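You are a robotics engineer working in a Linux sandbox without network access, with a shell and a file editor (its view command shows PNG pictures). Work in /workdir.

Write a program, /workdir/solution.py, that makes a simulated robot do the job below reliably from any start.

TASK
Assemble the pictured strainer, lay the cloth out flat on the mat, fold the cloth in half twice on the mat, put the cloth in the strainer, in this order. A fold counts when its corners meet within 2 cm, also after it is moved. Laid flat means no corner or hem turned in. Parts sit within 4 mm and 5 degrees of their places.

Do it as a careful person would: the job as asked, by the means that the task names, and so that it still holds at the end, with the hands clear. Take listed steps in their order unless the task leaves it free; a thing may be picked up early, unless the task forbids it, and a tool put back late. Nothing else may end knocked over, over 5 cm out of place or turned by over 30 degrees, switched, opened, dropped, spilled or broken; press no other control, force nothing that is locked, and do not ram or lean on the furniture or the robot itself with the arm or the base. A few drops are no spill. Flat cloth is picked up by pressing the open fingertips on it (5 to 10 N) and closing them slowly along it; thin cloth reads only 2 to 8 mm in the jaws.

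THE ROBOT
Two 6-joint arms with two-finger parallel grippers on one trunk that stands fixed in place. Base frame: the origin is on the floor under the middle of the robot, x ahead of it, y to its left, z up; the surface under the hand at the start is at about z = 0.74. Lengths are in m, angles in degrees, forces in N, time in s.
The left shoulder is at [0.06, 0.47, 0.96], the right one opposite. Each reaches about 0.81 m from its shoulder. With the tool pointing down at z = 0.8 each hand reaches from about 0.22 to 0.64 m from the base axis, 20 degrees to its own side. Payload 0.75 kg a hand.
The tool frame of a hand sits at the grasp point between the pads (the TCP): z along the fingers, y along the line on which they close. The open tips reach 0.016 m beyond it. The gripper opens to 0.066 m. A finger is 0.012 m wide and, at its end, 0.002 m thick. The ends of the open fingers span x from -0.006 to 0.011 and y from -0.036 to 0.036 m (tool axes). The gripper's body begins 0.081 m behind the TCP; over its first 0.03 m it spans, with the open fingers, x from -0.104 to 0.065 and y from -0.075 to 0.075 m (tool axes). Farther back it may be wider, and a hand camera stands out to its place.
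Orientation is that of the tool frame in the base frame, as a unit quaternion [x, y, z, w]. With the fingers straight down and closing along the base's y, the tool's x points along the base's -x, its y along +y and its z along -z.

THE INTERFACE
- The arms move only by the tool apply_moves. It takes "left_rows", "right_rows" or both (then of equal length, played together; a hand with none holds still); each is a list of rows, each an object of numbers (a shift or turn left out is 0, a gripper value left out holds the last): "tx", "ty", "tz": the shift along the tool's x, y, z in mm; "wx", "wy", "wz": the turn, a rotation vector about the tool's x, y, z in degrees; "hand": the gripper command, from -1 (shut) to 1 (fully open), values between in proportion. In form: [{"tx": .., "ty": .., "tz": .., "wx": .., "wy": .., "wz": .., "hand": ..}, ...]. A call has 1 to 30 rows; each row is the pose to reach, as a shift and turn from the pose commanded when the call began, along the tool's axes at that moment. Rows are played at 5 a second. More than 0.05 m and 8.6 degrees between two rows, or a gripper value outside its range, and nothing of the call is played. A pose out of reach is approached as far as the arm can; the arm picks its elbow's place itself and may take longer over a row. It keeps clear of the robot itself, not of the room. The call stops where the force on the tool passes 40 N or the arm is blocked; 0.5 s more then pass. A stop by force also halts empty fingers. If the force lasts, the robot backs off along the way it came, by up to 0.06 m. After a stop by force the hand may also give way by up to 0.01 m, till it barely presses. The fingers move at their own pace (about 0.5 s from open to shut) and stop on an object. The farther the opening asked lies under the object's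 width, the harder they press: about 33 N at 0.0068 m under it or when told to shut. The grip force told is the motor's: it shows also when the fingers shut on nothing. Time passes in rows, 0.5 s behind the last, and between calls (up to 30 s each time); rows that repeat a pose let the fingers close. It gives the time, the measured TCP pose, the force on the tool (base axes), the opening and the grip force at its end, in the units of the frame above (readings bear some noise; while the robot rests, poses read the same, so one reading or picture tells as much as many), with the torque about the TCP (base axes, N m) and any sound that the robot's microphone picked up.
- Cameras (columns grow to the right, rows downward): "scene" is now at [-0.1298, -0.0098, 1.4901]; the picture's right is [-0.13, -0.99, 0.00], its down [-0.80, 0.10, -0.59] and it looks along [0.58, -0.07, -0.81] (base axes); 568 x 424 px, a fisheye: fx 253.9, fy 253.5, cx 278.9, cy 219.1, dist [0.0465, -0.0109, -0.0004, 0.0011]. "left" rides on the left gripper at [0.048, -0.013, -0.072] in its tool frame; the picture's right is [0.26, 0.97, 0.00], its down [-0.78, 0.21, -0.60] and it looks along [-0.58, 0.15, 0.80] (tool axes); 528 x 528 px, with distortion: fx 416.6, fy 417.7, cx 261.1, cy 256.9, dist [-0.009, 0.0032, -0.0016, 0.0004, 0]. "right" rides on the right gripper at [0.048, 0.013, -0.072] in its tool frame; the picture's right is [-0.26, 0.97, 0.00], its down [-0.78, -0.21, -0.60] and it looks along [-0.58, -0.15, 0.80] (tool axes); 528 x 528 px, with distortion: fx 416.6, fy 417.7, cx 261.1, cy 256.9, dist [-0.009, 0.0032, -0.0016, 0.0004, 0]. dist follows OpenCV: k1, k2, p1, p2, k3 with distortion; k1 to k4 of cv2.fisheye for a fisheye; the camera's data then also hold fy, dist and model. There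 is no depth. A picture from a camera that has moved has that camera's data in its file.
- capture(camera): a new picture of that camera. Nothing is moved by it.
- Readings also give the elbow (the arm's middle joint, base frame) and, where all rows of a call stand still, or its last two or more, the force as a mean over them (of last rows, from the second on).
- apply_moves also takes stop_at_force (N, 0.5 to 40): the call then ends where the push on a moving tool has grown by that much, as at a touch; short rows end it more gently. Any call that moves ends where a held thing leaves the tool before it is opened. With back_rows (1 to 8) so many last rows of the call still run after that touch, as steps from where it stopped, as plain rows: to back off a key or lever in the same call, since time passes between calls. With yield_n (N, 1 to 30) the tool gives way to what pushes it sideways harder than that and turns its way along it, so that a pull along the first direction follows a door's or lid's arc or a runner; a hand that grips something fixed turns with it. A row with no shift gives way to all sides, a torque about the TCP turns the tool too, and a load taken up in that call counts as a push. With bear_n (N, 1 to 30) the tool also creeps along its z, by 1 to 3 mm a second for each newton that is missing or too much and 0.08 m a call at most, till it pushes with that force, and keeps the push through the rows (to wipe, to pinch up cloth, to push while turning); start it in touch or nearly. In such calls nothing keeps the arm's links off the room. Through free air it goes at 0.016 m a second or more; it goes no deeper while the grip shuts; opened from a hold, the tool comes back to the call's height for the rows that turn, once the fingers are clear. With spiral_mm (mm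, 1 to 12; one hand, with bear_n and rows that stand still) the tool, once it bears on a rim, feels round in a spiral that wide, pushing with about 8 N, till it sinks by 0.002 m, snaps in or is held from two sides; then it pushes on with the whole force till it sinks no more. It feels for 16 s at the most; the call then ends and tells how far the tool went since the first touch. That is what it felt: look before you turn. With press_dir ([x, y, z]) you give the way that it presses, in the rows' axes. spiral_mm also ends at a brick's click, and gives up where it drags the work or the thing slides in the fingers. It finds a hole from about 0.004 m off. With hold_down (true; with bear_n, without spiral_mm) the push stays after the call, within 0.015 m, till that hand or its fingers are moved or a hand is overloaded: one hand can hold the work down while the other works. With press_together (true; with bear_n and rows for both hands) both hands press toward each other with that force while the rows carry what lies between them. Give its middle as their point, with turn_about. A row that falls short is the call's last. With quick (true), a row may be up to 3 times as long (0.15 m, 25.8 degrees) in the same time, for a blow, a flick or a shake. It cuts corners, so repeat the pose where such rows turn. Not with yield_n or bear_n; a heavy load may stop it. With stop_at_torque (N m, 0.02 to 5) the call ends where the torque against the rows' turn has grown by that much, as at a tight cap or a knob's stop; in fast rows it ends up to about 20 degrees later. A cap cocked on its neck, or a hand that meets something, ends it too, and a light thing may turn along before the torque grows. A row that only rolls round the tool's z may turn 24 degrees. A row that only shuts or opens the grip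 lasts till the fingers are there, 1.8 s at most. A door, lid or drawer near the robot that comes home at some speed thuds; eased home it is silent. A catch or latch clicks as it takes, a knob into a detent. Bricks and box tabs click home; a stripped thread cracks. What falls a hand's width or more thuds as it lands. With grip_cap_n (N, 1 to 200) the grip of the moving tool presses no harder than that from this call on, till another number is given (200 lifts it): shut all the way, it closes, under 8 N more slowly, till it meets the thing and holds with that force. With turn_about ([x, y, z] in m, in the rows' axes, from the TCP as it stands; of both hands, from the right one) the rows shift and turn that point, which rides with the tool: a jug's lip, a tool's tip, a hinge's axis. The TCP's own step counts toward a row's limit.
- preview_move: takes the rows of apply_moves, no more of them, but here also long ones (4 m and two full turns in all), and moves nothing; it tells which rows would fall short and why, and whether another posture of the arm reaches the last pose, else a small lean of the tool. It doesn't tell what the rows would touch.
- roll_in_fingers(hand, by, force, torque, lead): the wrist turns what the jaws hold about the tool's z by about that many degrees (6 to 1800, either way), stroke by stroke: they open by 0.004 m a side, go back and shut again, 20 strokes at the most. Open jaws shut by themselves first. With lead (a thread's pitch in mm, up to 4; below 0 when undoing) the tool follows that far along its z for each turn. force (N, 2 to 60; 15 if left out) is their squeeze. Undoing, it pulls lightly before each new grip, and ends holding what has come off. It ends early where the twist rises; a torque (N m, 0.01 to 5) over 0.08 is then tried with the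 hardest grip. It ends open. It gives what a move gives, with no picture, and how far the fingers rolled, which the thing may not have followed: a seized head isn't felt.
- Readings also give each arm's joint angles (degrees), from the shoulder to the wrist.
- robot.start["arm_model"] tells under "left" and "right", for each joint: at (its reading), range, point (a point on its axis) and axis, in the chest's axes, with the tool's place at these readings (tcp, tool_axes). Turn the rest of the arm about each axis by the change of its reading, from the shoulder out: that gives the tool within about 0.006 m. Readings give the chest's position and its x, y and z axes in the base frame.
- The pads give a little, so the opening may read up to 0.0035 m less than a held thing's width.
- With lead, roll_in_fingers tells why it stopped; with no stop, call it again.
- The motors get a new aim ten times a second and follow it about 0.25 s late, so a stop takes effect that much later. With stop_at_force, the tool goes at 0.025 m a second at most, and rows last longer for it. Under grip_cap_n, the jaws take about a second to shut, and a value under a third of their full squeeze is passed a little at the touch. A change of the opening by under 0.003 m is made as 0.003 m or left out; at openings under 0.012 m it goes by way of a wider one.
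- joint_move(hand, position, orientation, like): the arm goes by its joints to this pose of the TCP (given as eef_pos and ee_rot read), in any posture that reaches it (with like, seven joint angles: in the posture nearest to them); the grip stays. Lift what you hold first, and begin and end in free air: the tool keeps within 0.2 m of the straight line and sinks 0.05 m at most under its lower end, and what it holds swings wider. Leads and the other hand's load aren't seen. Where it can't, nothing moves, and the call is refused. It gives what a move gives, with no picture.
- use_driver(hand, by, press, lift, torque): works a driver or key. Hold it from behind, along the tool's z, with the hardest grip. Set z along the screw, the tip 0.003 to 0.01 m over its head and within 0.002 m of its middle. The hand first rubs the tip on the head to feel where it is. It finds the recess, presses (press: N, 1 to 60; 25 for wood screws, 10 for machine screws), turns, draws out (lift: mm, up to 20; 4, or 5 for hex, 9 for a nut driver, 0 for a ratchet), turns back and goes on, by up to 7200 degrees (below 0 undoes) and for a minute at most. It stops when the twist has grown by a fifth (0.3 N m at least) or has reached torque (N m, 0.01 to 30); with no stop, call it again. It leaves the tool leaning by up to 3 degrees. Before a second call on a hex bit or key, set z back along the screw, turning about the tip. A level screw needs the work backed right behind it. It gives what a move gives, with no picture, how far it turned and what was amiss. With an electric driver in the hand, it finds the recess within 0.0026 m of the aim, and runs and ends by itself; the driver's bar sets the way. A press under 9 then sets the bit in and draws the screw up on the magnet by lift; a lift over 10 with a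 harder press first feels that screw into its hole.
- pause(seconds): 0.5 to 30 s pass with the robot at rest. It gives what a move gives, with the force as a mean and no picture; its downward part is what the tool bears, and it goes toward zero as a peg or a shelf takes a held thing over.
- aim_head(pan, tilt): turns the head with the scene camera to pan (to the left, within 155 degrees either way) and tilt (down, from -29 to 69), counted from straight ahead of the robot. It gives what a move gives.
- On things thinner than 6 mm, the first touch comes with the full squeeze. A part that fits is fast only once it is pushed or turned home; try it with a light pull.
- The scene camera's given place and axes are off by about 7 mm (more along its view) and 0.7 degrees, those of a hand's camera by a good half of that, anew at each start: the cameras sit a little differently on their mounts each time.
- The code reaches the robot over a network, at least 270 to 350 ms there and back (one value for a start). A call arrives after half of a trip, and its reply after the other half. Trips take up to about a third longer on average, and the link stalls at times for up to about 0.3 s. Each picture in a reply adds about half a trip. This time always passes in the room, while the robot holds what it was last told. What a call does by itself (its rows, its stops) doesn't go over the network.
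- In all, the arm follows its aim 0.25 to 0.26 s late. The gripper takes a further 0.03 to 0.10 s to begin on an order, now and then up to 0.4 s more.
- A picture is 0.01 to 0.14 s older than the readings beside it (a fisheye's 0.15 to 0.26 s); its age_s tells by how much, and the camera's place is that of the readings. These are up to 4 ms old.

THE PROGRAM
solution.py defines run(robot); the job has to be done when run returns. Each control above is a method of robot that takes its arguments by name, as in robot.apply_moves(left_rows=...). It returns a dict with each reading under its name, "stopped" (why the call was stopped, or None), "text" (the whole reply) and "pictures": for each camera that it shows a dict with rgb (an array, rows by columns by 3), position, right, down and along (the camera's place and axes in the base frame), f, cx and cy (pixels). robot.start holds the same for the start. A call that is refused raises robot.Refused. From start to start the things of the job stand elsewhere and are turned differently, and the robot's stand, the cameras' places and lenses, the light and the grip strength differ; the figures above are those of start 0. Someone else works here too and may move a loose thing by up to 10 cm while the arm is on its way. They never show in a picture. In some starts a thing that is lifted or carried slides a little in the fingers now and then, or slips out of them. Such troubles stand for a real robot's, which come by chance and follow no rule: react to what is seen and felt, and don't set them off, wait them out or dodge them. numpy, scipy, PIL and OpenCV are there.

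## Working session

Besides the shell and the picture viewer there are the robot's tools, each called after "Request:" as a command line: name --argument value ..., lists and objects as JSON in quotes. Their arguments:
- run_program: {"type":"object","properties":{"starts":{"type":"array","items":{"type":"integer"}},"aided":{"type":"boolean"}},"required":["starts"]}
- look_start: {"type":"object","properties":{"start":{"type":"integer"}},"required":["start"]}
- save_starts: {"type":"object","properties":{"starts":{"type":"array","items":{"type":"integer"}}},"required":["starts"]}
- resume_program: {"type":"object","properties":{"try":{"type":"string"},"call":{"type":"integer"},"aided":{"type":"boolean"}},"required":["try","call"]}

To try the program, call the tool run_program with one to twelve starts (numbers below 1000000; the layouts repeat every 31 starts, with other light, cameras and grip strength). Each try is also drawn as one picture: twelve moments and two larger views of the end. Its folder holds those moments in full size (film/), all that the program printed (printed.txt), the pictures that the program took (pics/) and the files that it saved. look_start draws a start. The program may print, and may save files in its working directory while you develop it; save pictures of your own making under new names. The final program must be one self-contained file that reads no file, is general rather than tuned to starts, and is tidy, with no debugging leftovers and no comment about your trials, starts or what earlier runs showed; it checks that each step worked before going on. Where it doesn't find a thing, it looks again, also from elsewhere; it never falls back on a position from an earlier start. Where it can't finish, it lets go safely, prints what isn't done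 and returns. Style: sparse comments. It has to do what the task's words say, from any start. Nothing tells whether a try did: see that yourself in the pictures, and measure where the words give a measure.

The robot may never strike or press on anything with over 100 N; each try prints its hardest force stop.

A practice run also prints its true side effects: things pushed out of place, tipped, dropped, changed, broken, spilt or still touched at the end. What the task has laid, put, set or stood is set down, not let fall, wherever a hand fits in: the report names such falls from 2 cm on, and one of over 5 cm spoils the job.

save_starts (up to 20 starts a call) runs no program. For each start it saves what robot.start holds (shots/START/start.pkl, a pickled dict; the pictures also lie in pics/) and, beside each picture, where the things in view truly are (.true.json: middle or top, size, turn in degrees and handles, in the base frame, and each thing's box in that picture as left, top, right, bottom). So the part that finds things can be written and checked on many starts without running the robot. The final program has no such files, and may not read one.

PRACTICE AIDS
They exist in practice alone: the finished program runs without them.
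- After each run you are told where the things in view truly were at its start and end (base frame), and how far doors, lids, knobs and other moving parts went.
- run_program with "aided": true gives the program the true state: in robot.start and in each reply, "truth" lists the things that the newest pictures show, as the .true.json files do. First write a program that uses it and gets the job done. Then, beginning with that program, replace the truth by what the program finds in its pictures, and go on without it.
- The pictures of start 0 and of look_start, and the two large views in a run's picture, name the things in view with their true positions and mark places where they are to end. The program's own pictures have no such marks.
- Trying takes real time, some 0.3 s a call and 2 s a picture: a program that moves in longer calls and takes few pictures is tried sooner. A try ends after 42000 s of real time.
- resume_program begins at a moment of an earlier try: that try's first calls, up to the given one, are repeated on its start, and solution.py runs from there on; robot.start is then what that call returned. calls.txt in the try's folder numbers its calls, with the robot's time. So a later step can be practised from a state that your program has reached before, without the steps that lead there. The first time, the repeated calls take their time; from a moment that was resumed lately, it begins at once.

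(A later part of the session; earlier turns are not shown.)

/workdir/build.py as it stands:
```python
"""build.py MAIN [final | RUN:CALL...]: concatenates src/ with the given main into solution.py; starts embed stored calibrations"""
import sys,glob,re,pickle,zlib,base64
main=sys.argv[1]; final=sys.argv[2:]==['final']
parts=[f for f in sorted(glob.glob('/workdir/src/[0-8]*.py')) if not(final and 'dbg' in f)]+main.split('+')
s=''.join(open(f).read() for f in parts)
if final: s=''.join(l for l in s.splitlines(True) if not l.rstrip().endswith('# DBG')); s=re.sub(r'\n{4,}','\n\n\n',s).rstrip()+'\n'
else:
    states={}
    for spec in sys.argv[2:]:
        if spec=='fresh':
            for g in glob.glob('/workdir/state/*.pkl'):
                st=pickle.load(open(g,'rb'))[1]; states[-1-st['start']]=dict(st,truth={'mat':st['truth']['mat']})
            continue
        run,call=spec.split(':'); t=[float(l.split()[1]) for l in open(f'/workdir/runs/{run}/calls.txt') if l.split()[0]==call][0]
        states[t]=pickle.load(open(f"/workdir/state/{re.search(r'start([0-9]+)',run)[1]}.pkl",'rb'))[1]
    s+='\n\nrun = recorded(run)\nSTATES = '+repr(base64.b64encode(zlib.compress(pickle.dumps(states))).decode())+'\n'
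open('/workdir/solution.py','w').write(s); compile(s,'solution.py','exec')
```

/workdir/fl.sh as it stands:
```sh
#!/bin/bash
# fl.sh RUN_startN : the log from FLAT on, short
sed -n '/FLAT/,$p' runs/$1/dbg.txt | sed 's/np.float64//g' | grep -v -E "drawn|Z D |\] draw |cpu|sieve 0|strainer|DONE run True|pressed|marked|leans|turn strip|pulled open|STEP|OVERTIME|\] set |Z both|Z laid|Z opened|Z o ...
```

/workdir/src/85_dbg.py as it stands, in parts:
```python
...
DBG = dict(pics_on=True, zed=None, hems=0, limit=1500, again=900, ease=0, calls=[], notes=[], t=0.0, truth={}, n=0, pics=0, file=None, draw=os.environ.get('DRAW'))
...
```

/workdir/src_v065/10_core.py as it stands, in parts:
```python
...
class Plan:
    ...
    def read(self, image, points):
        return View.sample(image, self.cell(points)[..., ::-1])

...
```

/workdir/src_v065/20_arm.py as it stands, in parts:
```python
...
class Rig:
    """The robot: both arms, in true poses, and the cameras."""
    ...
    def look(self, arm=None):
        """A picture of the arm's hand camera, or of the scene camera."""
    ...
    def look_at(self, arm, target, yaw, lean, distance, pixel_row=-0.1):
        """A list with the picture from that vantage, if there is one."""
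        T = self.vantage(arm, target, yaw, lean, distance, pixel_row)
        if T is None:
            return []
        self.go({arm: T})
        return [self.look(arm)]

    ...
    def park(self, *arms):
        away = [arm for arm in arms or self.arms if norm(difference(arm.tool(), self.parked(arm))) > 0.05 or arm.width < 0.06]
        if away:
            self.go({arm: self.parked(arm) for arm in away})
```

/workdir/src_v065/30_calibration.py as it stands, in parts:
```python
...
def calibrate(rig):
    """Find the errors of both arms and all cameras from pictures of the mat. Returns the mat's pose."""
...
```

```bash
cd /workdir && cat src/60_cloth_vision.py src/75_spread.py
```

```text
# ---------------------------------------------------------------- seeing the cloth

SIDE = 0.27
TABLE_EDGE = 0.236
STRIPE = 0.035
Corner = collections.namedtuple('Corner', 'place inward angle doubt index')


def stripes(view):
    return ramp(view.red, 0.2, 0.5) * ramp(view.blue, -0.36, -0.26) * ~view.dark


def paleness(view):
    glare = ramp(blur(np.float32(view.raw[..., 0]), 1), 238, 248)
    return ramp(view.blue, -0.34, -0.25) * np.maximum(ramp(view.red, -0.07, -0.01) * ramp(view.blue, 0.03, -0.02), glare) * ~view.dark


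def linen(view):
    """How much each pixel looks like the cloth. Paper is told from it by being a little bluer."""
    pale = paleness(view)
    plain = (pale > 0.9) & (view.red < 0.1)
    striped = plain & (blur(stripes(view), 3) > 0.02)
    if striped.sum() < 30:
        return pale
    bluer = view.blue - np.median(view.blue[striped]) - 0.03 * ramp(np.float32(view.raw[..., 1]), 232, 250)
    paper = plain & (blur((bluer - 0.036) * plain, 2.5) > 0)
    paper = cv2.morphologyEx(np.uint8(paper), cv2.MORPH_OPEN, disc(2))
    count, labels, stats, _ = cv2.connectedComponentsWithStats(paper)
    sheets = np.isin(labels, np.flatnonzero(stats[:, cv2.CC_STAT_AREA] > 500)) & (paper > 0)
    return pale * (1 - cv2.dilate(np.uint8(sheets), disc(3)))


def bright(view):
    """Which pixels are about as bright as the cloth: that tells it from the grey floor and the sieve's mesh."""
    light, near = view.light + view.red, blur(stripes(view) * linen(view), 3) > 0.1
    return light > np.percentile(light[near], 60) - 0.5 if near.any() else ~view.dark


def cloth_places(view):
    """Where the scene camera shows bright, faintly striped patches on the table, the likeliest first."""
    plan = Plan([0.51, 0, TABLE + 0.015], 0.28, 0.67, 0.003)
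    pale, red, light, seen = plan.map(view, linen(view), view.red, view.light)
    patch = cv2.morphologyEx(np.uint8((pale > 0.5) & (light > np.median(light[seen]) + 0.1)), cv2.MORPH_OPEN, disc(3))
    count, labels, _, middles = cv2.connectedComponentsWithStats(patch)
    lines = ramp(red - cv2.morphologyEx(red, cv2.MORPH_OPEN, disc(3)), 0.03, 0.1) * cv2.erode(patch, disc(2))
    weights = np.bincount(labels.ravel(), lines.ravel(), count)
    return [plan.place(middles[i, ::-1]) for i in np.argsort(-weights)[:2] if weights[i] > 3]


def line_through(points):
    """A point on the line that fits the points, and its direction."""
    line = cv2.fitLine(np.float32(points[:, :2] * 1000), cv2.DIST_HUBER, 2, 0.01, 0.001).ravel().astype(float)
    return at(line[2:] / 1000, points[0, 2]), at(line[:2], 0)


def crossing(a, b):
    return a[0] + a[1] * np.linalg.lstsq(np.c_[a[1], -b[1]], b[0] - a[0], rcond=None)[0][0]


class Sight:
    """The cloth's footprint as the views show it."""

    def __init__(self, views, centre, mat, half=0.3, step=0.001):
        self.views = views  # DBG
        for view in views:
            hands = cv2.morphologyEx(np.uint8(view.dark), cv2.MORPH_OPEN, disc(6))
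            view.hidden = view.hidden | (cv2.dilate(hands, disc(8)) > 0)
        self.plan = plan = Plan(centre + UP * 0.001, half, half, step)
        in_sieve = centre[2] > MAT_TOP + 0.01
        on_table = (plan.points[..., 0] > TABLE_EDGE + 0.008) & ~in_sieve
        likeness = np.where(in_sieve | (square_distance(mat, plan.points) < MAT_HALF - 0.003), hull(plan, views, paleness), hull(plan, views, linen))
        likeness = likeness * np.maximum(hull(plan, views, bright), on_table)
        mask = cv2.morphologyEx(np.uint8(blur(likeness, 1) > 0.5), cv2.MORPH_OPEN, disc((0.004 if in_sieve else 0.002) / step))
        mask = cv2.morphologyEx(mask, cv2.MORPH_CLOSE, disc(0.003 / step))
        self.maps = [plan.map(view, stripes(view), view.light) for view in views]
        self.red, seen = np.max([(red * seen, seen) for red, _, seen in self.maps], 0)
        count, labels = cv2.connectedComponents(mask)
        weights = np.bincount(labels.ravel(), self.red.ravel() * mask.ravel(), count)
        mask = np.uint8((labels == np.argmax(weights)) & (mask > 0))
        contours = cv2.findContours(mask, cv2.RETR_EXTERNAL, cv2.CHAIN_APPROX_NONE)[0]
        self.mask = cv2.drawContours(mask, contours, -1, 1, -1) > 0
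        self.outline = plan.place(contours[0][:, 0, ::-1]) if contours else np.zeros((0, 3))
        self.points = plan.points[self.mask]
        self.area = self.mask.sum() * (step / SIDE) ** 2
        self.found = self.area > 0.06 and weights.max() * step ** 2 > 5e-5
        self.middle = (self.points.min(0) + self.points.max(0)) / 2 if self.found else centre
        self.seen = cv2.erode(np.uint8(seen), disc(3), borderValue=0)
        self.seen_by_all = cv2.erode(np.uint8(np.min([seen for _, _, seen in self.maps] or [seen], 0)), disc(3))
        self.whole = self.found and plan.read(self.seen, self.outline).mean() > 0.995
        dbg_sight(self)  # DBG

    def inward(self, p, radius=0.03):
        near = self.points[norm(self.points[:, :2] - p[:2]) < radius]
        return unit(at(near.mean(0) - p, 0))

    def gap(self, p):
        return norm(self.outline[:, :2] - p[:2]).min()

    def walk(self, start, steps):
        return self.outline[(start + np.asarray(steps)) % len(self.outline)]

    def shading(self, p):
        """How unevenly the cloth round p is lit: little where it lies flat."""
        near = (norm(self.plan.points[..., :2] - p[:2]) < 0.022) & (cv2.erode(np.uint8(self.mask), disc(1)) > 0)
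        samples = [light[near & seen & (red < 0.05)] for red, light, seen in self.maps]
        return np.mean([sample.std() for sample in samples if len(sample) > 40] or [0.1])

    def unlike_corner(self, place, inward):
        """How poorly the stripes near place match those of the cloth's corners, which have one beside either hem."""
        along = np.arange(0.006, 0.034, 0.002)[:, None]
        misfits = []
        for u, v in itertools.permutations([spin(45) @ inward, spin(-45) @ inward]):
            stripe = max(self.plan.read(self.red, place + u * along + v * (gap + slope * (along - 0.006))).mean()
                         - abs(gap - STRIPE) / 0.04 - 0.7 * abs(slope)
                         for gap in STRIPE + np.linspace(-0.01, 0.01, 11) for slope in np.linspace(-0.3, 0.3, 7))
            margin = self.plan.read(self.red, place + u * along + v * np.arange(0.003, 0.022, 0.002)[:, None, None]).mean()
            misfits.append(1.8 * (1 - max(stripe, 0)) + 15 * min(margin, 0.1))
        return min(misfits)

    def corners(self):
        """The convex corners of the outline, those most like a corner of flat cloth first."""
        out, reach = self.outline, 22
        back, ahead = unit(np.roll(out, reach, 0) - out), unit(np.roll(out, -reach, 0) - out)
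        sharpness = np.where(self.plan.read(self.mask, out + unit(back + ahead) * 0.006) > 0.5, (back * ahead).sum(1), -1)
        found = []
        for i in np.flatnonzero((sharpness >= maximum_filter1d(sharpness, 2 * reach, mode='wrap')) & (sharpness > -0.7)):
            legs = [self.walk(i, way * np.arange(6, 34)) for way in (1, -1)]
            lines = [line_through(leg) for leg in legs]
            ways = [way * np.sign(way @ (leg[-1] - leg[0])) for (_, way), leg in zip(lines, legs)]
            angle, place = np.degrees(np.arccos(np.clip(ways[0] @ ways[1], -1, 1))), crossing(*lines)
            blunt, inward = min(self.gap(place), 0.015), unit(ways[0] + ways[1])
            place = place if blunt < 0.005 else out[i]
            doubt = (max(angle - 90, 0) / 29 + blunt / 0.03 + min(self.shading(out[i]), 0.1) / 0.042 + self.unlike_corner(place, inward)
                     + 3 * (self.plan.read(self.seen, place[None])[0] < 0.5))
            found.append(Corner(place, inward, angle, doubt, i))
        return sorted(found, key=lambda corner: corner.doubt)

    def legs(self, corner):
        """The points up to which the outline runs straight from the corner, both ways."""
        for way in (1, -1):
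            walk = self.walk(corner.index, way * np.arange(130))
            bows = [np.abs(np.cross(walk[:n] - corner.place, unit(walk[n] - corner.place))[:, 2]).max() for n in range(20, 130)]
            yield walk[19 + np.argmax(np.r_[bows, 1] > 0.005)]

    def off_hem(self, a, b):
        """How far the outline between two corners is from being a straight edge as long as the cloth's side."""
        count = wrap(b.index - a.index, len(self.outline))
        edge = self.walk(a.index, np.arange(abs(count) + 1, dtype=int) * int(np.sign(count)))
        bow = np.abs(np.cross(edge - a.place, unit(b.place - a.place))[:, 2]).max()
        return abs(norm(b.place - a.place) - SIDE) + bow

    def pairs(self):
        """Pairs of corners that may be neighbouring corners of the cloth, with their doubts, the likeliest first."""
        found = [(a.doubt + b.doubt + min(self.off_hem(a, b) / 0.02, 2), a, b) for a, b in itertools.combinations(self.corners, 2)
                 if 0.14 < norm(a.place - b.place) < SIDE + 0.025]
        return sorted(found, key=lambda pair: pair[0])

    def fitted(self, box):
        """The crossings of four straight lines along the outline, near the sides of the box."""
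        for band in (0.03, 0.012, 0.008):
            lines = []
            for a, b in zip(box, np.roll(box, -1, 0)):
                along, across = ((self.outline - a) @ np.c_[unit(b - a), np.cross(unit(b - a), UP)]).T
                near = self.outline[(np.abs(across) < band) & (np.abs(along - norm(b - a) / 2) < 0.42 * norm(b - a))]
                lines.append(line_through(np.r_[near, [a, b]]))
            box = np.array([crossing(lines[i - 1], lines[i]) for i in range(4)])
        return box

    def quad(self):
        """The corners of the four-sided figure that fits the outline: near left, near right, far right and far left."""
        box = self.fitted(np.array([at(p, self.plan.z) for p in cv2.boxPoints(cv2.minAreaRect(np.float32(self.outline[:, :2])))]))
        slant = wrap(heading(box[0] + box[1] - box[2] - box[3]) + 12, 90) - 12
        return np.array(sorted(box, key=lambda p: (heading(p - box.mean(0)) - slant - 90) % 360))

    def rectangle(self, trust=1.0):
        """The quad's corners as the outline has them, its sides, and how far the outline strays from it (times trust where a view is blocked)."""
        quad = self.quad()
        ends = list(zip(quad, np.roll(quad, -1, 0)))
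        marks = np.concatenate([np.linspace(a, b, 60) for a, b in ends])
        distances = norm(marks[:, None, :2] - self.outline[None, :, :2])
        weights = np.maximum(self.plan.read(self.seen_by_all, np.r_[self.outline, marks]), trust)
        stray = (np.r_[distances.min(0), distances.min(1)] * weights).max()
        places = [corner.place for corner in self.corners]
        corners = np.array([min(places + [p], key=lambda q: norm(q - p) or 0.012) for p in quad])
        return corners, np.array([norm(b - a) for a, b in ends]), stray


# ---------------------------------------------------------------- laying the cloth flat

AWAY = toward(0)
# Where the fingertips meet, along the hem and inward from a corner, and their opening.
HEM_GRIPS = [(0.014, 0.011, 0.032), (0.014, 0.016, 0.04)]
ONE_LAYER = 0.0033


def corner_pinch(corner, along, grip, straight=False):
    """A pinch across that hem of the corner which runs most nearly along the given way; also the hem's direction."""
    inset, depth, opening = grip
    side = np.sign(np.cross(along, corner.inward)[2]) or 1
    hem = along if straight else spin(-45 * side) @ corner.inward
    inward = spin(90 * side) @ hem
    return Pinch(corner.place + hem * inset + inward * depth, heading(inward), opening, slack=45, creep=0.006), hem


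def tip_pinch(corner, top_layer):
    """A pinch across the corner's tip; a narrow one takes only the top layer."""
    depth, opening = (0.02, 0.026) if top_layer else (0.015, 0.042)
    return Pinch(corner.place + corner.inward * depth, heading(corner.inward) + 90, opening, slack=45)


def second_pinches(sight, held, doubled):
    """Costs and pinches on a corner next to the held one or, unless the cloth lies doubled, on a hem by the farthest."""
    farthest = norm(sight.outline - held).max()
    for corner in sight.corners:
        distance = norm(corner.place - held)
        if doubled:
            if 0.17 < distance < 0.29:
                yield corner.doubt, tip_pinch(corner, True)
        elif distance > max(farthest - 0.015, SIDE):
            for hem in sight.legs(corner):
                length = min(norm(hem - corner.place), 0.11)
                spot = corner.place + unit(hem - corner.place) * max(length - 0.02, 0.02)
                inward = sight.inward(spot, 0.015)
                yield (corner.doubt + abs(corner.angle - 90) / 30 + 3 - 30 * length,
                       Pinch(spot + inward * 0.011, heading(inward), 0.032, slack=30, creep=0.006))
        elif distance > 0.19:
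            yield 2 * corner.doubt - 1, corner_pinch(corner, unit(held - corner.place), HEM_GRIPS[0])[0]


def is_square(sight, area, side, stray):
    """Whether the footprint is a square of at least that area and side, from which the outline strays no farther."""
    if sight.area < area:
        return False
    _, sides, strays = sight.rectangle()
    dbg('square?', sight.area, np.round(sides * 1000), strays)  # DBG
    return sides.min() > side and strays < stray


class Spreading(Handling):
    def __init__(self, rig, mat, sieve):
        super().__init__(rig, mat, sieve)
        # The flat cloth's place: on the mat, and as far as it allows in both arms' reach.
        self.place = self.middle + [-0.012, np.clip(-0.4 * self.middle[1], -0.02, 0.01), 0]
        self.aloft = at([0.45, self.place[1] + 0.015], 1.01)
        # Pinched corners stay curled up. Once the cloth has been turned over, the near ones curl down, as the folds need them.
        self.turnings = 0

    def over_edge(self, end, length, low):
        """A landing that draws the hanging cloth up over the table's near edge, which unrolls its hem."""
        marks = (0.02, length + 0.04), (-0.08, length + 0.025), (-0.08, low), (0.01, low)
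        return [at([self.middle[0] - MAT_HALF + x, end[1]], TABLE + z) for x, z in marks] + [end]

    def lay(self, routes, way, style, keep=()):
        """Follow the routes, which go that way and down to the mat, and let go there."""
        if not self.carry(routes, step=0.018, lean=np.cross(-way, UP) * style.lean):
            return False
        self.release(style, way, keep)
        return True

    def line(self, middle, width):
        return {arm: middle + [0, arm.side * width / 2, 0] for arm in self.rig.arms}

    def through(self, points):
        return self.carry({arm: [p] for arm, p in points.items()})

    def stretch(self, width):
        """Part the hands over the mat till the cloth just holds them back; returns how far apart they are then, or None if it is lost."""
        rig, lags = self.rig, []
        for wanted in np.arange(min(width, 0.39) - 0.012, 0.4, 0.012):
            if not self.through(self.line(self.aloft, wanted)):
                return None
            width = tips(rig.left.tool())[1] - tips(rig.right.tool())[1]
            lags.append(wanted - width)
            if len(lags) > 2 and lags[-1] > min(np.min(lags[1:]), 0.003) + 0.0045:
                break
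        dbg('stretched', width, dbg_widths(self)); dbg_cloth('taut', self)  # DBG
        return width - 0.002

    def laying_path(self, width, gathered):
        length = min(SIDE - gathered, SIDE ** 2 / (width + 0.025))
        end = self.place + [length - SIDE / 2, max(0, self.middle[1] - 0.145 + width / 2 - self.place[1]), 0.008]
        return self.over_edge(end, length, length - 0.035)

    def lay_out(self, width, gathered, style, keep=()):
        """Lay the cloth that hangs between the hands down."""
        if width is None:
            return False
        first, *path = [self.line(p, width) for p in self.laying_path(width, gathered)]
        if not self.through(first):
            return False
        self.rig.rest(0.8)
        dbg_cloth('curtain', self); dbg(dbg_widths(self))  # DBG
        return self.lay({arm: [points[arm] for points in path] for arm in self.rig.arms}, AWAY, style, keep)

    # ------------------------------------------------------------ from a heap

    def take_corner(self, corners, top_layer):
        """Pinch the first corner in reach, with the left hand if it gets there. Returns the arm that holds it."""
        for arm, corner in itertools.product(self.rig.arms, corners):
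            pinches = {arm: tip_pinch(corner, top_layer)}
            cost, poses = self.choose(pinches)
            if cost < 8:
                dbg('CORNER', arm.name, corner.place, corner.doubt, 'off', dbg_off(self, corner.place), cost, top_layer)  # DBG
                return arm if self.pinch(pinches, poses, tries=2, most=ONE_LAYER if top_layer else FULL_OPEN) else None
        raise Failed('no corner of the cloth is in reach')

    def hang(self, arm, point, roll):
        """Lift the held cloth clear of the table and bring it to point, with the wrist at that angle."""
        T = arm.tool(arm.goal)
        here, inward = tips(T), unit(at(point - tips(T), 0))
        swing = arm.bearing(point) + roll - arm.bearing(here) - wrap(heading(-upright(T)[1][:, 0]) - arm.bearing(here))
        self.rig.park(self.rig.other(arm))
        route = [here + inward * 0.03 + UP * 0.11, at(here + inward * 0.11, 1.09), point]
        return self.carry({arm: route}, {arm: np.array([0, 0.6, 1]) * swing})

    def trail(self):
        """The left hand hangs the cloth over the mat and draws it down along it. Returns the sight of it."""
        rig, start = self.rig, np.array([0.42, min(self.middle[1], -0.01), 1.13])
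        if self.hang(rig.left, start, -30):
            rig.rest(1)
            if self.carry({rig.left: [start + [0, 0.02, -0.04], at(start + [0, 0.36, 0], MAT_TOP + 0.02)]}, step=0.02):
                return self.look(start + [-0.02, 0.1, 0], 0.17)

    def take_second(self, sight, doubled):
        """The right hand pinches the likeliest of the second pinches that it reaches."""
        rig = self.rig
        dbg_cloth('kite', self); dbg('area', sight.area)  # DBG
        for cost, pinch in sorted(second_pinches(sight, self.held_at()[rig.left], doubled), key=lambda option: option[0]):
            dbg('tip', cost, pinch.spot[:2], 'off', dbg_off(self, pinch.spot), norm(pinch.spot - self.held_at()[rig.left]))  # DBG
            poses = self.choose({rig.right: pinch})[1]
            if poses:
                return self.pinch({rig.right: pinch}, poses, tries=2 + doubled, most=ONE_LAYER if doubled else FULL_OPEN)
        return False

    def take_up(self):
        """Lift the cloth with both hands and stretch it in front of the robot; returns how far apart they are, or None."""
        points = self.held_at()
        apart = points[self.rig.left] - points[self.rig.right]
        width = min(norm(apart) - 0.01, 0.39)
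        routes = {arm: [points[arm] + UP * 0.05, p] for arm, p in self.line(self.aloft, width - 0.012).items()}
        return self.stretch(width) if self.carry(routes, dict.fromkeys(routes, [0, wrap(90 - heading(apart))])) else None

    def open_out(self, corners, top_layer):
        """Hang the cloth from a corner, take it with the other hand as well, and lay it out.

        While it comes down doubled, the left hand holds on and the right one changes to a corner next to the held one.
        """
        rig, arm = self.rig, self.take_corner(corners, top_layer)
        if arm is rig.right:
            return (self.hang(arm, np.array([0.36, self.middle[1] - 0.06, 1.1]), 0)
                    and self.carry({arm: [at([0.34, 0.13], MAT_TOP + 0.02)]}, step=0.02))
        sight = arm and self.trail()
        for doubled in (False, True, True):
            if not (sight and sight.found and self.take_second(sight, doubled) and self.lay_out(self.take_up(), 0.02, LOW, [rig.left])):
                return False
            sight = self.look(self.place - AWAY * 0.02, 0.17)
            if sight.area > 0.7:
                break
        self.release(LOW)
        return True

    # ------------------------------------------------------------ by two corners

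    def pair_job(self, sight, a, b, grip):
        """The cost of lifting the cloth by the corners a (left hand) and b and laying it on the mat, and a function that does so."""
        rig, along, straight = self.rig, unit(b.place - a.place), sight.off_hem(a, b) < 0.04
        (left, left_hem), (right, right_hem) = corner_pinch(a, along, grip, straight), corner_pinch(b, -along, grip, straight)
        pinches, middle, apart = {rig.left: left, rig.right: right}, (left.spot + right.spot) / 2, left.spot - right.spot
        swing, gathered = wrap(90 - heading(apart)), grip[1] + grip[2] / 2
        width = np.clip(norm(b.place - a.place), 0.262, 0.272) - 2 * grip[0] + 0.003
        inward = unit(sight.points.mean(0) - middle)
        near = (spin(swing) @ inward)[0] > 0
        path = self.laying_path(width, gathered)
        lifts = [middle + inward * 0.01 + UP * 0.04, at(middle + inward * 0.04, 0.87), at(middle * 0.6 + path[0] * 0.4, 0.96),
                 at(middle * 0.3 + path[0] * 0.7, 1.02)]
        shares = np.array([0, 0, 0.5] + [1] * (len(path) + 1))
        slack = max(min(norm(apart), width) - 0.017, 0.15)
        widths = [norm(apart) - 0.004] + [slack] * 3 + [width] * len(path)
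        routes = {arm: [p + spin(swing * s) @ unit(apart) * arm.side * w / 2 for p, s, w in zip(lifts + path, shares, widths)] for arm in rig.arms}
        turns = {arm: (swing + wrap(heading(-apart) - heading(hem))) * shares for arm, hem in zip(rig.arms, (left_hem, -right_hem))}
        cost, poses = self.choose(pinches, routes, turns)

        def job():
            self.turnings = self.turnings + 1 if near and sight.area > 0.6 else 0
            return (self.pinch(pinches, poses) and self.carry(part(routes, 0, 1)) and self.carry(part(routes, 1, 4), part(turns, 1, 4))
                    and self.lay_out(width if straight else self.stretch(slack + 0.01), gathered, PLAIN if near else LOW))

        dbg('hem', cost, [dbg_off(self, c.place) for c in (a, b)], [dbg_ids(self, c.place)[0] for c in (a, b)], straight, 'near' if near else 'far')  # DBG
        return cost + abs(swing) / 60 + 3 * (not near), job

    def lay_by_corners(self, sight, pairs, grip):
        best = np.inf, None
        for doubt, a, b in pairs:
            for left, right in ((a, b), (b, a)):
                if doubt + 1 < best[0] and left.place[1] > right.place[1] - 0.08:
                    cost, job = self.pair_job(sight, left, right, grip)
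                    best = min(best, (doubt + cost / 3, job), key=lambda option: option[0])
        if best[1] is None:
            raise Failed('no two corners of the cloth are in reach')
        return best[1]()

    # ------------------------------------------------------------ truing

    def square_up(self, sight, diagonal):
        """Press the corners of a diagonal down, and stretch it if it is the shorter one."""
        quad = sight.quad()
        lengths = norm(quad[:2] - quad[2:])
        near, far, beside = sight.rectangle()[0][diagonal], quad[diagonal + 2], quad[1 - diagonal]
        short = (lengths[1 - diagonal] - lengths[diagonal]) / 2
        pull, outward = short + 0.007 if short > 0.003 else 0, unit(near - far)
        dbg('diagonal', diagonal, short, pull)  # DBG
        hem = beside + unit(far - beside) * min(norm(far - beside) - 0.004, SIDE) + unit(quad[3 - diagonal] - far) * 0.011
        pulling = Pinch(near + outward * (pull - 0.016), heading(outward), 0, pull, slack=90, press=4)
        holding = Pinch(hem, heading(unit(far - beside) - outward), 0, slack=90, press=5)
        puller, holder = self.rig.arms[::1 - 2 * diagonal]
        with contextlib.suppress(Failed):
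            return self.smooth({puller: pulling, holder: holding}, 0.005)
        self.smooth_singly(holding, 0.005)
        return self.smooth({puller: pulling, holder: holding._replace(spot=hem - unit(far - beside) * 0.03)}, 0.005)

    def draw_on_mat(self, sight):
        """Draw the flat cloth to its place by the two corners that lead."""
        quad = sight.quad()
        middle = quad.mean(0)
        leading = sorted(sorted(quad, key=lambda p: (middle - p) @ (self.place - middle))[:2], key=lambda p: -p[1])
        spots = {arm: p + unit(middle - p) * 0.05 for arm, p in zip(self.rig.arms, leading)}
        swing = -wrap(heading(quad[3] + quad[2] - quad[1] - quad[0]), 90)
        return self.draw(spots, np.linspace(middle, self.place, 4), np.linspace(0, swing, 4))

    def on_mat(self, sight):
        dbg('on mat', square_distance(self.mat, sight.quad()).max() - MAT_HALF)  # DBG
        return square_distance(self.mat, sight.quad()).max() < MAT_HALF + 0.006

    def true_up(self, sight):
        """Bring a cloth that lies nearly flat onto the mat, press its corners down and make it square. Returns the new sight."""
        pressed = False
        for _ in range(5):
            quad = sight.quad()
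            lengths = norm(quad[:2] - quad[2:])
            if not self.on_mat(sight) and self.attempt(self.draw_on_mat, sight):
                pass
            elif pressed and np.ptp(lengths) < 0.006:
                break
            else:
                for diagonal in np.argsort(-lengths)[int(pressed):]:
                    self.attempt(self.square_up, sight, diagonal)
                pressed = True
            sight = self.find(sight.middle)
            dbg_cloth('SQUARED', self)  # DBG
            if not is_square(sight, 0.97, 0.245, 0.022):
                break
        return sight

    def spread(self, sight, loose=None):
        """Lay the cloth flat on the mat, and return the sight of it. A folded cloth is first taken by the corner nearest to loose."""
        pair_tries = fruitless = truings = 0
        self.turnings = 0
        for rounds in range(24):
            dbg_cloth('STATE', self); dbg('area', sight.area)  # DBG
            if (self.turnings or rounds > 15) and is_square(sight, 0.99, 0.25, 0.019):
                sight, ease, truings = self.true_up(sight), min(truings, 3) / 3, truings + 1
                if is_square(sight, 1.02 - 0.025 * ease, 0.262 - 0.006 * ease, 0.012 + 0.002 * ease) and self.on_mat(sight):
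                    return sight
            pairs = [pair for pair in sight.pairs() if pair[0] < (9 if sight.area > 0.7 else 7)][:3]
            if loose is None and pairs and sight.area > 0.33 and abs(sight.middle[1]) < 0.25 and pair_tries < np.interp(sight.area, [0.69, 0.7, 0.95, 1], [2, 8, 8, 16]):
                done = self.attempt(self.lay_by_corners, sight, pairs, HEM_GRIPS[pair_tries // 2 % 2])
                pair_tries += 1 if done else 2
            else:
                skip = fruitless % max(1, min(3, len(sight.corners)))
                corners = sight.corners[skip:] + sight.corners[:skip] if loose is None else sorted(sight.corners, key=lambda c: norm(c.place - loose))
                done = self.attempt(self.open_out, corners, loose is not None)
                pair_tries, fruitless, loose, self.turnings = 0, fruitless + 1, None, 0
            sight = self.find(self.place if done else sight.middle)
            fruitless *= sight.area < 0.62
        raise Failed('the cloth could not be laid flat')
```

```bash
cd /workdir && cat > exp/m1.py <<'E'


def run(robot):
    rig = Rig(robot)
    mat = calibrate(rig)
    views = []
    for yaw, lean in ((0, -18), (45, -15), (-45, -15), (90, -15)):
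        views += rig.look_at(rig.right, mat[:3, 3] - [0.05, 0.03, 0], yaw, lean, 0.42, -0.2)
    rig.park()
    for yaw, lean in ((0, -18), (45, -15), (-45, -15), (-90, -15)):
        views += rig.look_at(rig.left, mat[:3, 3] - [0.05, 0.03, 0], yaw, lean, 0.42, -0.2)
    rig.park()
    views.append(rig.look())
    pickle.dump((mat, [{k: v for k, v in view.__dict__.items() if k in ('raw', 'given', 'T', 'f', 'c', 'dist', 'fisheye', 'hidden')} | {'balance': view.arm.balance if view.arm else rig.scene_balance} for view in views], DBG['truth']), open('views.pkl', 'wb'))
E
python3 build.py exp/m1.py && ./fl.sh 065_start195 | head -30; grep -n "square?\|SQUARED\|diagonal\|FLAT\|STATE" runs/065_start195/dbg.txt | cut -c1-220 | tail -32
```

```text
[594 1211s p83] FLAT open 0.97 top 0.76 [[291,137,4],[295,-139,7],[570,-139,10],[551,114,1]] sides [276 275 254 260]
[602 1234s p84] pinched [('left',0.0022,array([-0.1, 1. , 2.3])),('right',0.002,array([ 1.1,-2.7, 0.1]))] [40,40]
[605 1241s p84] Z lifted held [4,-24,14] free [37,-5,3] h-f [-7,261,3] h [225,126] z [37,40,48,34] most 277 [2.2,2.0]
[612 1256s p86] Z seen held [-14,-24,3] free [-3,-4,18] h-f [2,263,-8] h [197,121] z [1,19,4,1] most 277 [65.8,66.0]
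[612 1256s p86] folded? 1 0.5275 [275. 140. 279. 136.] 0.0039
[612 1256s p86] strip errors [31.  80.3  0. ] 81.93
[632 1299s p88] Z seen held [21,-19,3] free [4,-3,18] h-f [-259,46,-8] h [54,159] z [1,19,4,1] most 277 [66.0,66.0]
[632 1299s p88] folded? 1 0.5321 [136. 280. 138. 281.] 0.0065
[632 1299s p88] strip errors [-1.1  3.6  0. ] 1.4863
[632 1299s p88] scoop 55 20 18.8916 0.0192 [0.3569 0.1793 0.7566] [ 19.  41. 112.  75.  59. -54.]
[638 1312s p88] slide right 48 [ 0.0104 -0.0835  0.    ] [ 0.0061  0.0316 -0.    ] -9.2265 [-0.6 -0.7 -0.3]
[648 1328s p88] Z pushed held [19,-21,2] free [3,-6,19] h-f [-254,69,-8] h [60,177] z [1,20,3,1] most 277 [44.7,66.0]
[650 1331s p89] Z clamped held [20,-20,-3] free [3,-6,19] h-f [-252,69,-1] h [62,177] z [1,20,8,11] most 276 [2.5,66.0]
[650 1331s p89] bite left [[28,4,-3],[2,-1,8]]
[652 1333s p90] pulled [[330.3,185.4],[289.0,57.6],[527.6,-16.1],[612.9,110.6]] [  7.4 -19.5] [ 33.3 131.2] -20.0968 -15.8959
[652 1333s p90] hem 0.03 width 0.1312
[654 1337s p90] DONE run None [46.0,66.0]
[659 1344s p92] Z seen held [19,-21,2] free [3,-6,19] h-f [-253,69,-8] h [61,177] z [1,20,3,1] most 276 [66.0,66.0]
[659 1344s p92] folded? 1 0.5344 [137. 282. 138. 280.] 0.0063
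[659 1344s p92] strip errors [ 0.5 -4.2  0. ] 6.9082
[674 1370s p94] Z seen held [22,-19,2] free [2,-5,19] h-f [-260,46,-8] h [51,162] z [1,20,3,1] most 279 [66.0,66.0]
[674 1370s p94] folded? 1 0.5357 [138. 278. 138. 282.] 0.0074
[674 1370s p94] strip errors [1.3 0.4 0. ] 1.3262
[674 1370s p94] scoop 55 20 19.0479 0.0148 [0.3526 0.1793 0.7566] [ 19.  41. 113.  76.  58. -55.]
[682 1386s p94] slide right 48 [ 0.0102 -0.0835  0.    ] [ 0.0053  0.0273 -0.    ] -7.9675 [-0.8 -0.5 -0.3]
[692 1401s p94] Z pushed held [17,-22,0] free [1,-6,19] h-f [-249,86,-6] h [61,193] z [1,20,4,4] most 276 [45.0,66.0]
[694 1404s p95] Z clamped held [17,-21,-5] free [1,-6,19] h-f [-247,83,8] h [63,190] z [1,20,16,21] most 273 [3.0,66.0]
[694 1404s p95] bite left [[23,5,-21],[-1,1,-7]]
[696 1406s p96] pulled [[341.8,198.2],[279.5,75.3],[539.4,-20.2],[601.9,110.9]] [-2.3  3.3] [ 36.  117.9] -18.9939 -19.3781
[696 1406s p96] hem 0.0315 width 0.1179
92:[192 338s p48] STATE open 0.27 top 0.795 [[645, 391, -3], [629, 291, -3], [591, 187, 22], [612, 358, -2]] sides [100 114 174  47]
129:[288 548s p54] STATE open 0.54 top 0.777 [[536, 126, 1], [513, -104, 33], [428, -177, 1], [472, 42, 1]] sides [233 117 224 105]
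152:[342 662s p58] STATE open 0.25 top 0.79 [[456, 127, 17], [467, -8, 3], [492, -100, 1], [418, -85, 11]] sides [136  95  76 216]
188:[427 847s p64] STATE open 0.41 top 0.782 [[358, -29, 9], [541, -139, 1], [519, 78, 3], [567, 20, 1]] sides [214 218  75 215]
199:[452 893s p66] STATE open 0.41 top 0.782 [[359, -29, 9], [540, -133, 4], [513, 77, 4], [564, 21, 1]] sides [210 213  77 212]
228:[522 1046s p71] STATE open 0.76 top 0.771 [[534, 129, 17], [525, -115, 24], [336, -140, 1], [374, 111, 11]] sides [244 193 254 162]
239:[545 1119s p75] STATE open 0.94 top 0.764 [[302, 147, 4], [309, -126, 12], [573, -123, 20], [561, 126, 1]] sides [273 264 250 260]
241:[545 1119s p75] square? 1.0429 [270. 280. 277. 275.] 0.0151
244:[545 1119s p75] diagonal 0 -0.0035 0
249:[555 1143s p75] diagonal 1 0.0035 0.0105
253:[575 1177s p79] SQUARED open 0.97 top 0.76 [[298, 144, 4], [301, -132, 7], [576, -132, 10], [558, 121, 1]] sides [276 275 254 260]
254:[575 1177s p79] square? 1.0547 [274. 280. 278. 276.] 0.0133
257:[575 1177s p79] diagonal 1 0.0036 0.0106
261:[594 1211s p83] SQUARED open 0.97 top 0.76 [[291, 137, 4], [295, -139, 7], [570, -139, 10], [551, 114, 1]] sides [276 275 254 260]
262:[594 1211s p83] square? 1.0554 [272. 277. 279. 275.] 0.0118
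264:[594 1211s p83] square? 1.0554 [272. 277. 279. 275.] 0.0118
266:[594 1211s p83] FLAT open 0.97 top 0.76 [[291, 137, 4], [295, -139, 7], [570, -139, 10], [551, 114, 1]] sides [276 275 254 260]
```

Request:
resume_program --try "065_start186" --call 192 --aided true

```text
start 186: the program crashed; ended at 338 s after 0 calls; force stops 0; side effects: none; picture: runs/066_start186/film.png
truly, at the start (base frame, m): bearer rail middle [0.568, -0.399, 0.757], turned -91.0 degrees; bearer rail middle [0.756, -0.447, 0.757], turned -93.0 degrees; bearer rail middle [0.659, -0.173, 0.757], turned -86.0 degrees; strainer middle [0.387, 0.274, 0.758], turned -86.0 degrees; cloth middle [0.605, 0.208, 0.757], its own corners [[0.647, 0.301, 0.741], [0.632, 0.202, 0.741], [0.604, 0.084, 0.748], [0.618, 0.283, 0.747]], 27% lying open; mat top [0.453, -0.05, 0.744], turned 90.0 degrees; strain sieve top [0.387, 0.274, 0.751], turned -86.0 degrees
truly, at the end (base frame, m): bearer rail middle [0.323, -0.374, 0.791], turned -90.0 degrees; bearer rail middle [0.364, -0.029, 0.761], turned -91.0 degrees; bearer rail middle [0.398, -0.375, 0.791], turned -90.0 degrees; strainer middle [0.387, 0.274, 0.758], turned -86.0 degrees; cloth middle [0.605, 0.208, 0.757], its own corners [[0.647, 0.301, 0.741], [0.632, 0.202, 0.741], [0.604, 0.084, 0.748], [0.618, 0.283, 0.747]], 27% lying open; mat top [0.453, -0.05, 0.744], turned 90.0 degrees; strain sieve top [0.387, 0.274, 0.751], turned -86.0 degrees; stoneware dish middle [0.398, -0.375, 0.765], turned -90.0 degrees
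Traceback (most recent call last):
  File "solution.py", line 2841, in run
    fn(Recorder(robot))
    ~~^^^^^^^^^^^^^^^^^
  File "solution.py", line 3012, in run
    rig = Rig(robot)
  File "solution.py", line 514, in __init__
    self.left, self.right = self.arms = Arm('left', robot.start), Arm('right', robot.start)
                                        ~~~^^^^^^^^^^^^^^^^^^^^^
  File "solution.py", line 407, in __init__
    camera = View(start['pictures'][name], 1)
                  ~~~~~~~~~~~~~~~~~^^^^^^
KeyError: 'left'
```

```bash
cd /workdir && python3 - <<'E'
s=open('exp/m1.py').read()
s=s.replace("    rig = Rig(robot)\n","    robot.start['pictures'] = {n: robot.capture(camera=n)['pictures'][n] for n in ('left', 'right')}\n    rig = Rig(robot)\n")
open('exp/m1.py','w').write(s)
E
python3 build.py exp/m1.py; cat an82.py; cat an81.py; for d in runs/06[2345]_start*; do echo $d; grep -B3 " FLAT " $d/dbg.txt | grep "square?\|FLAT" | cut -c1-170; done
```

```text
import pickle,numpy as np,replay
m=replay.module(); norm,unit=m.norm,m.unit
np.set_printoptions(suppress=True,precision=0,linewidth=250,formatter={'float':lambda x:'%3.0f'%x})
C=pickle.load(open('passes.pkl','rb')); rows=[]
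for k,r in C.items():
    f=r['flat']; q=f['quad']; c=f['c']; o=f['outline']
    ids=[np.argmin(norm(c[:,:2]-p[:2])) for p in q]
    if 'once' not in r: continue
    c1=r.get('strip',r['once'])['c']; c0=r['once']['c']
    for name,n,fa in (('L',0,3),('R',1,2)):
        al=unit(q[fa]-q[n]); ideal=q[n]+al*0.277
        gap=norm(o[:,:2]-ideal[:2]).min()
        gq=norm(o[:,:2]-q[fa][:2]).min(); gn=norm(o[:,:2]-q[n][:2]).min()
        rows.append((k+name,gap*1000,gq*1000,gn*1000,norm(q[fa]-q[n])*1000,norm(c[ids[fa],:2]-ideal[:2])*1000,(c[ids[fa],2]-m.MAT_TOP)*1000,norm(c0[ids[fa]]-c0[ids[n]])*1000,norm((c1[ids[fa]]-c1[ids[n]])[:2])*1000))
rows.sort(key=lambda r:-r[-1])
print('gap, gap to quad, near gap, side, true dist, z, pair after fold 1 (3d), pair before fold 2 (2d)')
for r in rows[:40]: print(r[0].ljust(10),np.array(r[1:]))
A=np.array([r[1:] for r in rows if r[-1]<40]); print(np.round(np.corrcoef(A.T)[-1]*100)); print(np.percentile(A,[10,50,75,90],axis=0))
"""cache the outlines of every pass: FLAT, strip before fold 2, packet after pat, end"""
import sv,sys,re,glob,pickle,os,numpy as np
m=sv.m; m.dbg=lambda *a:None; m.dbg_sight=lambda s:None
C=pickle.load(open('passes.pkl','rb')) if os.path.exists('passes.pkl') else {}
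for run in sys.argv[1:]:
  for d in sorted(glob.glob(f'runs/{run}_start*')):
    try: L=open(d+'/dbg.txt').read().split('\n'); mat,get,S=sv.load(d[5:])
    except Exception as e: continue
    F=[i for i,l in enumerate(L) if '] FLAT' in l]+[len(L)]
    def sight(l):
        p=int(re.search(r' p(\d+)\]',l)[1]); i,vs,centre,c=[s for s in S if s[0]==p][-1]
        s=m.Sight([get(j) for j in vs],centre,mat)
        return dict(p=p,outline=s.outline,quad=s.quad(),area=s.area,c=c,rect=s.rectangle(0.5),w=s.plan.read(s.seen_by_all,s.outline))
    for n,(a,b) in enumerate(zip(F,F[1:])):
        key=d[5:].replace('_start',':')+'abcde'[n]
        if key in C: continue
        P=L[a:b]; e=[i for i,l in enumerate(P) if 'AGAIN' in l]; P=P[:e[0]] if e else P
        r=dict(flat=sight(P[0]))
        Z=[l for l in P if 'Z seen' in l]
        if Z: r['once']=sight(Z[0])
        t=[i for i,l in enumerate(P) if 'Z both' in l]
        if t:
            r['strip']=sight([l for l in P[:t[-1]] if 'Z seen' in l][-1])
            Z=[l for l in P[t[-1]:] if 'Z seen' in l]
            if len(Z)>1: r['packet']=sight(Z[1])
            h=[i for i,l in enumerate(P) if 'Z hung' in l]
            E=[l for l in P[h[-1]:] if 'Z seen' in l] if h else []
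            if E: r['end']=sight(E[-1])
        C[key]=r
    pickle.dump(C,open('passes.pkl','wb'))
print(len(C))
runs/062_start161
[467 903s p74] square? 1.0459 [276. 272. 275. 277.] 0.0043
[467 903s p74] FLAT open 0.98 top 0.751 [[575, 159, 1], [570, -113, 3], [297, -106, 6], [301, 165, 1]] sides [272 273 271 274]
runs/062_start162
[357 682s p64] square? 1.064 [273. 276. 282. 278.] 0.0093
[357 682s p64] FLAT open 0.99 top 0.76 [[280, -99, 1], [549, -126, 16], [579, 143, 6], [308, 168, 4]] sides [271 271 272 268]
[741 1537s p107] square? 1.0653 [275. 281. 280. 273.] 0.0043
[741 1537s p107] FLAT open 0.99 top 0.76 [[562, -129, 5], [561, 139, 16], [297, 150, 8], [286, -119, 9]] sides [268 264 269 276]
runs/062_start163
runs/062_start165
[383 706s p74] square? 1.0678 [274. 281. 281. 278.] 0.0089
[383 706s p74] FLAT open 0.98 top 0.758 [[297, 135, 14], [300, -133, 2], [570, -131, 12], [571, 146, 9]] sides [268 270 277 274]
[765 1590s p125] square? 1.0585 [274. 279. 277. 278.] 0.0089
[765 1590s p125] FLAT open 0.97 top 0.76 [[557, 150, 16], [301, 142, 1], [303, -134, 3], [569, -123, 13]] sides [257 276 266 273]
runs/062_start167
[306 557s p61] square? 1.0624 [273. 278. 281. 276.] 0.0042
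[306 557s p61] FLAT open 1.0 top 0.75 [[297, 131, 3], [574, 113, 1], [555, -163, 1], [278, -146, 2]] sides [278 277 278 278]
runs/062_start168
[354 643s p62] square? 1.0739 [273. 281. 281. 279.] 0.0112
[354 643s p62] FLAT open 0.98 top 0.759 [[302, 114, 3], [568, 114, 14], [571, -161, 13], [297, -162, 1]] sides [266 276 274 276]
[710 1432s p99] square? 1.0572 [275. 279. 279. 274.] 0.0054
[710 1432s p99] FLAT open 0.97 top 0.759 [[566, 117, 15], [302, 111, 1], [304, -166, 4], [569, -149, 9]] sides [264 277 266 266]
runs/062_start170
[385 702s p69] square? 1.0693 [276. 279. 276. 280.] 0.0042
[385 702s p69] FLAT open 0.98 top 0.758 [[581, 139, 8], [573, -137, 14], [307, -139, 1], [310, 137, 1]] sides [276 266 276 271]
[580 1089s p93] square? 1.0641 [277. 281. 277. 275.] 0.007
[580 1089s p93] FLAT open 1.0 top 0.759 [[305, -136, 4], [579, -126, 6], [580, 140, 4], [305, 137, 13]] sides [274 266 275 273]
runs/062_start187
[301 550s p57] square? 1.039 [275. 271. 273. 278.] 0.0035
[301 550s p57] FLAT open 0.98 top 0.758 [[307, 126, 2], [298, -146, 4], [572, -153, 1], [574, 111, 14]] sides [272 274 264 268]
[559 1110s p83] square? 1.0702 [276. 277. 279. 281.] 0.0058
[559 1110s p83] FLAT open 0.99 top 0.758 [[573, 113, 11], [578, -150, 4], [310, -169, 9], [300, 104, 1]] sides [263 269 273 273]
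runs/063_start168
runs/064_start168
runs/065_start169
[542 1094s p83] square? 1.0554 [268. 280. 282. 274.] 0.0052
[542 1094s p83] FLAT open 0.99 top 0.756 [[288, -130, 5], [313, 143, 9], [587, 119, 1], [563, -153, 1]] sides [274 275 274 276]
runs/065_start186
runs/065_start188
[348 722s p61] square? 1.0401 [269. 273. 278. 275.] 0.0073
[348 722s p61] FLAT open 0.98 top 0.754 [[301, 122, 4], [573, 113, 6], [570, -153, 10], [300, -153, 2]] sides [272 266 270 275]
runs/065_start189
[508 886s p84] square? 1.0553 [273. 273. 279. 278.] 0.0082
[508 886s p84] FLAT open 0.99 top 0.757 [[308, 140, 5], [316, -122, 1], [585, -126, 9], [580, 152, 9]] sides [262 269 278 272]
runs/065_start190
[479 884s p80] square? 1.0602 [273. 273. 280. 281.] 0.0066
[479 884s p80] FLAT open 0.98 top 0.755 [[558, 130, 11], [568, -146, 3], [294, -146, 6], [289, 126, 1]] sides [275 274 272 269]
runs/065_start191
[400 767s p65] square? 1.0733 [273. 284. 279. 277.] 0.0047
[400 767s p65] FLAT open 1.0 top 0.756 [[301, 158, 1], [577, 155, 3], [574, -119, 11], [300, -116, 3]] sides [276 274 274 274]
runs/065_start195
[594 1211s p83] square? 1.0554 [272. 277. 279. 275.] 0.0118
[594 1211s p83] FLAT open 0.97 top 0.76 [[291, 137, 4], [295, -139, 7], [570, -139, 10], [551, 114, 1]] sides [276 275 254 260]
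runs/065_start218
[332 631s p61] square? 1.0694 [276. 275. 279. 279.] 0.0109
[332 631s p61] FLAT open 1.0 top 0.755 [[575, 114, 10], [303, 126, 1], [291, -149, 3], [567, -160, 3]] sides [272 275 276 274]
```

Request:
resume_program --try "065_start186" --call 192 --aided true

```text
start 186: the program crashed; ended at 435 s after 50 calls; force stops 0; side effects: none; picture: runs/067_start186/film.png
truly, at the start (base frame, m): bearer rail middle [0.568, -0.399, 0.757], turned -91.0 degrees; bearer rail middle [0.756, -0.447, 0.757], turned -93.0 degrees; bearer rail middle [0.659, -0.173, 0.757], turned -86.0 degrees; strainer middle [0.387, 0.274, 0.758], turned -86.0 degrees; cloth middle [0.605, 0.208, 0.757], its own corners [[0.647, 0.301, 0.741], [0.632, 0.202, 0.741], [0.604, 0.084, 0.748], [0.618, 0.283, 0.747]], 27% lying open; mat top [0.453, -0.05, 0.744], turned 90.0 degrees; strain sieve top [0.387, 0.274, 0.751], turned -86.0 degrees
truly, at the end (base frame, m): bearer rail middle [0.323, -0.374, 0.791], turned -90.0 degrees; bearer rail middle [0.364, -0.029, 0.761], turned -91.0 degrees; bearer rail middle [0.398, -0.375, 0.791], turned -90.0 degrees; strainer middle [0.387, 0.274, 0.758], turned -86.0 degrees; cloth middle [0.605, 0.208, 0.757], its own corners [[0.647, 0.301, 0.741], [0.632, 0.202, 0.741], [0.604, 0.084, 0.748], [0.618, 0.283, 0.747]], 27% lying open; mat top [0.453, -0.05, 0.744], turned 90.0 degrees; strain sieve top [0.387, 0.274, 0.751], turned -86.0 degrees; stoneware dish middle [0.398, -0.375, 0.765], turned -90.0 degrees
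Traceback (most recent call last):
  File "solution.py", line 2841, in run
    fn(Recorder(robot))
    ~~^^^^^^^^^^^^^^^^^
  File "solution.py", line 3020, in run
    views += rig.look_at(rig.left, mat[:3, 3] - [0.05, 0.03, 0], yaw, lean, 0.42, -0.2)
             ~~~~~~~~~~~^^^^^^^^^^^^^^^^^^^^^^^^^^^^^^^^^^^^^^^^^^^^^^^^^^^^^^^^^^^^^^^
  File "solution.py", line 565, in look_at
    self.go({arm: T})
    ~~~~~~~^^^^^^^^^^
  File "solution.py", line 701, in go
    raise Failed('the hands are in each other\'s way')
<run_path>.Failed: the hands are in each other's way
```

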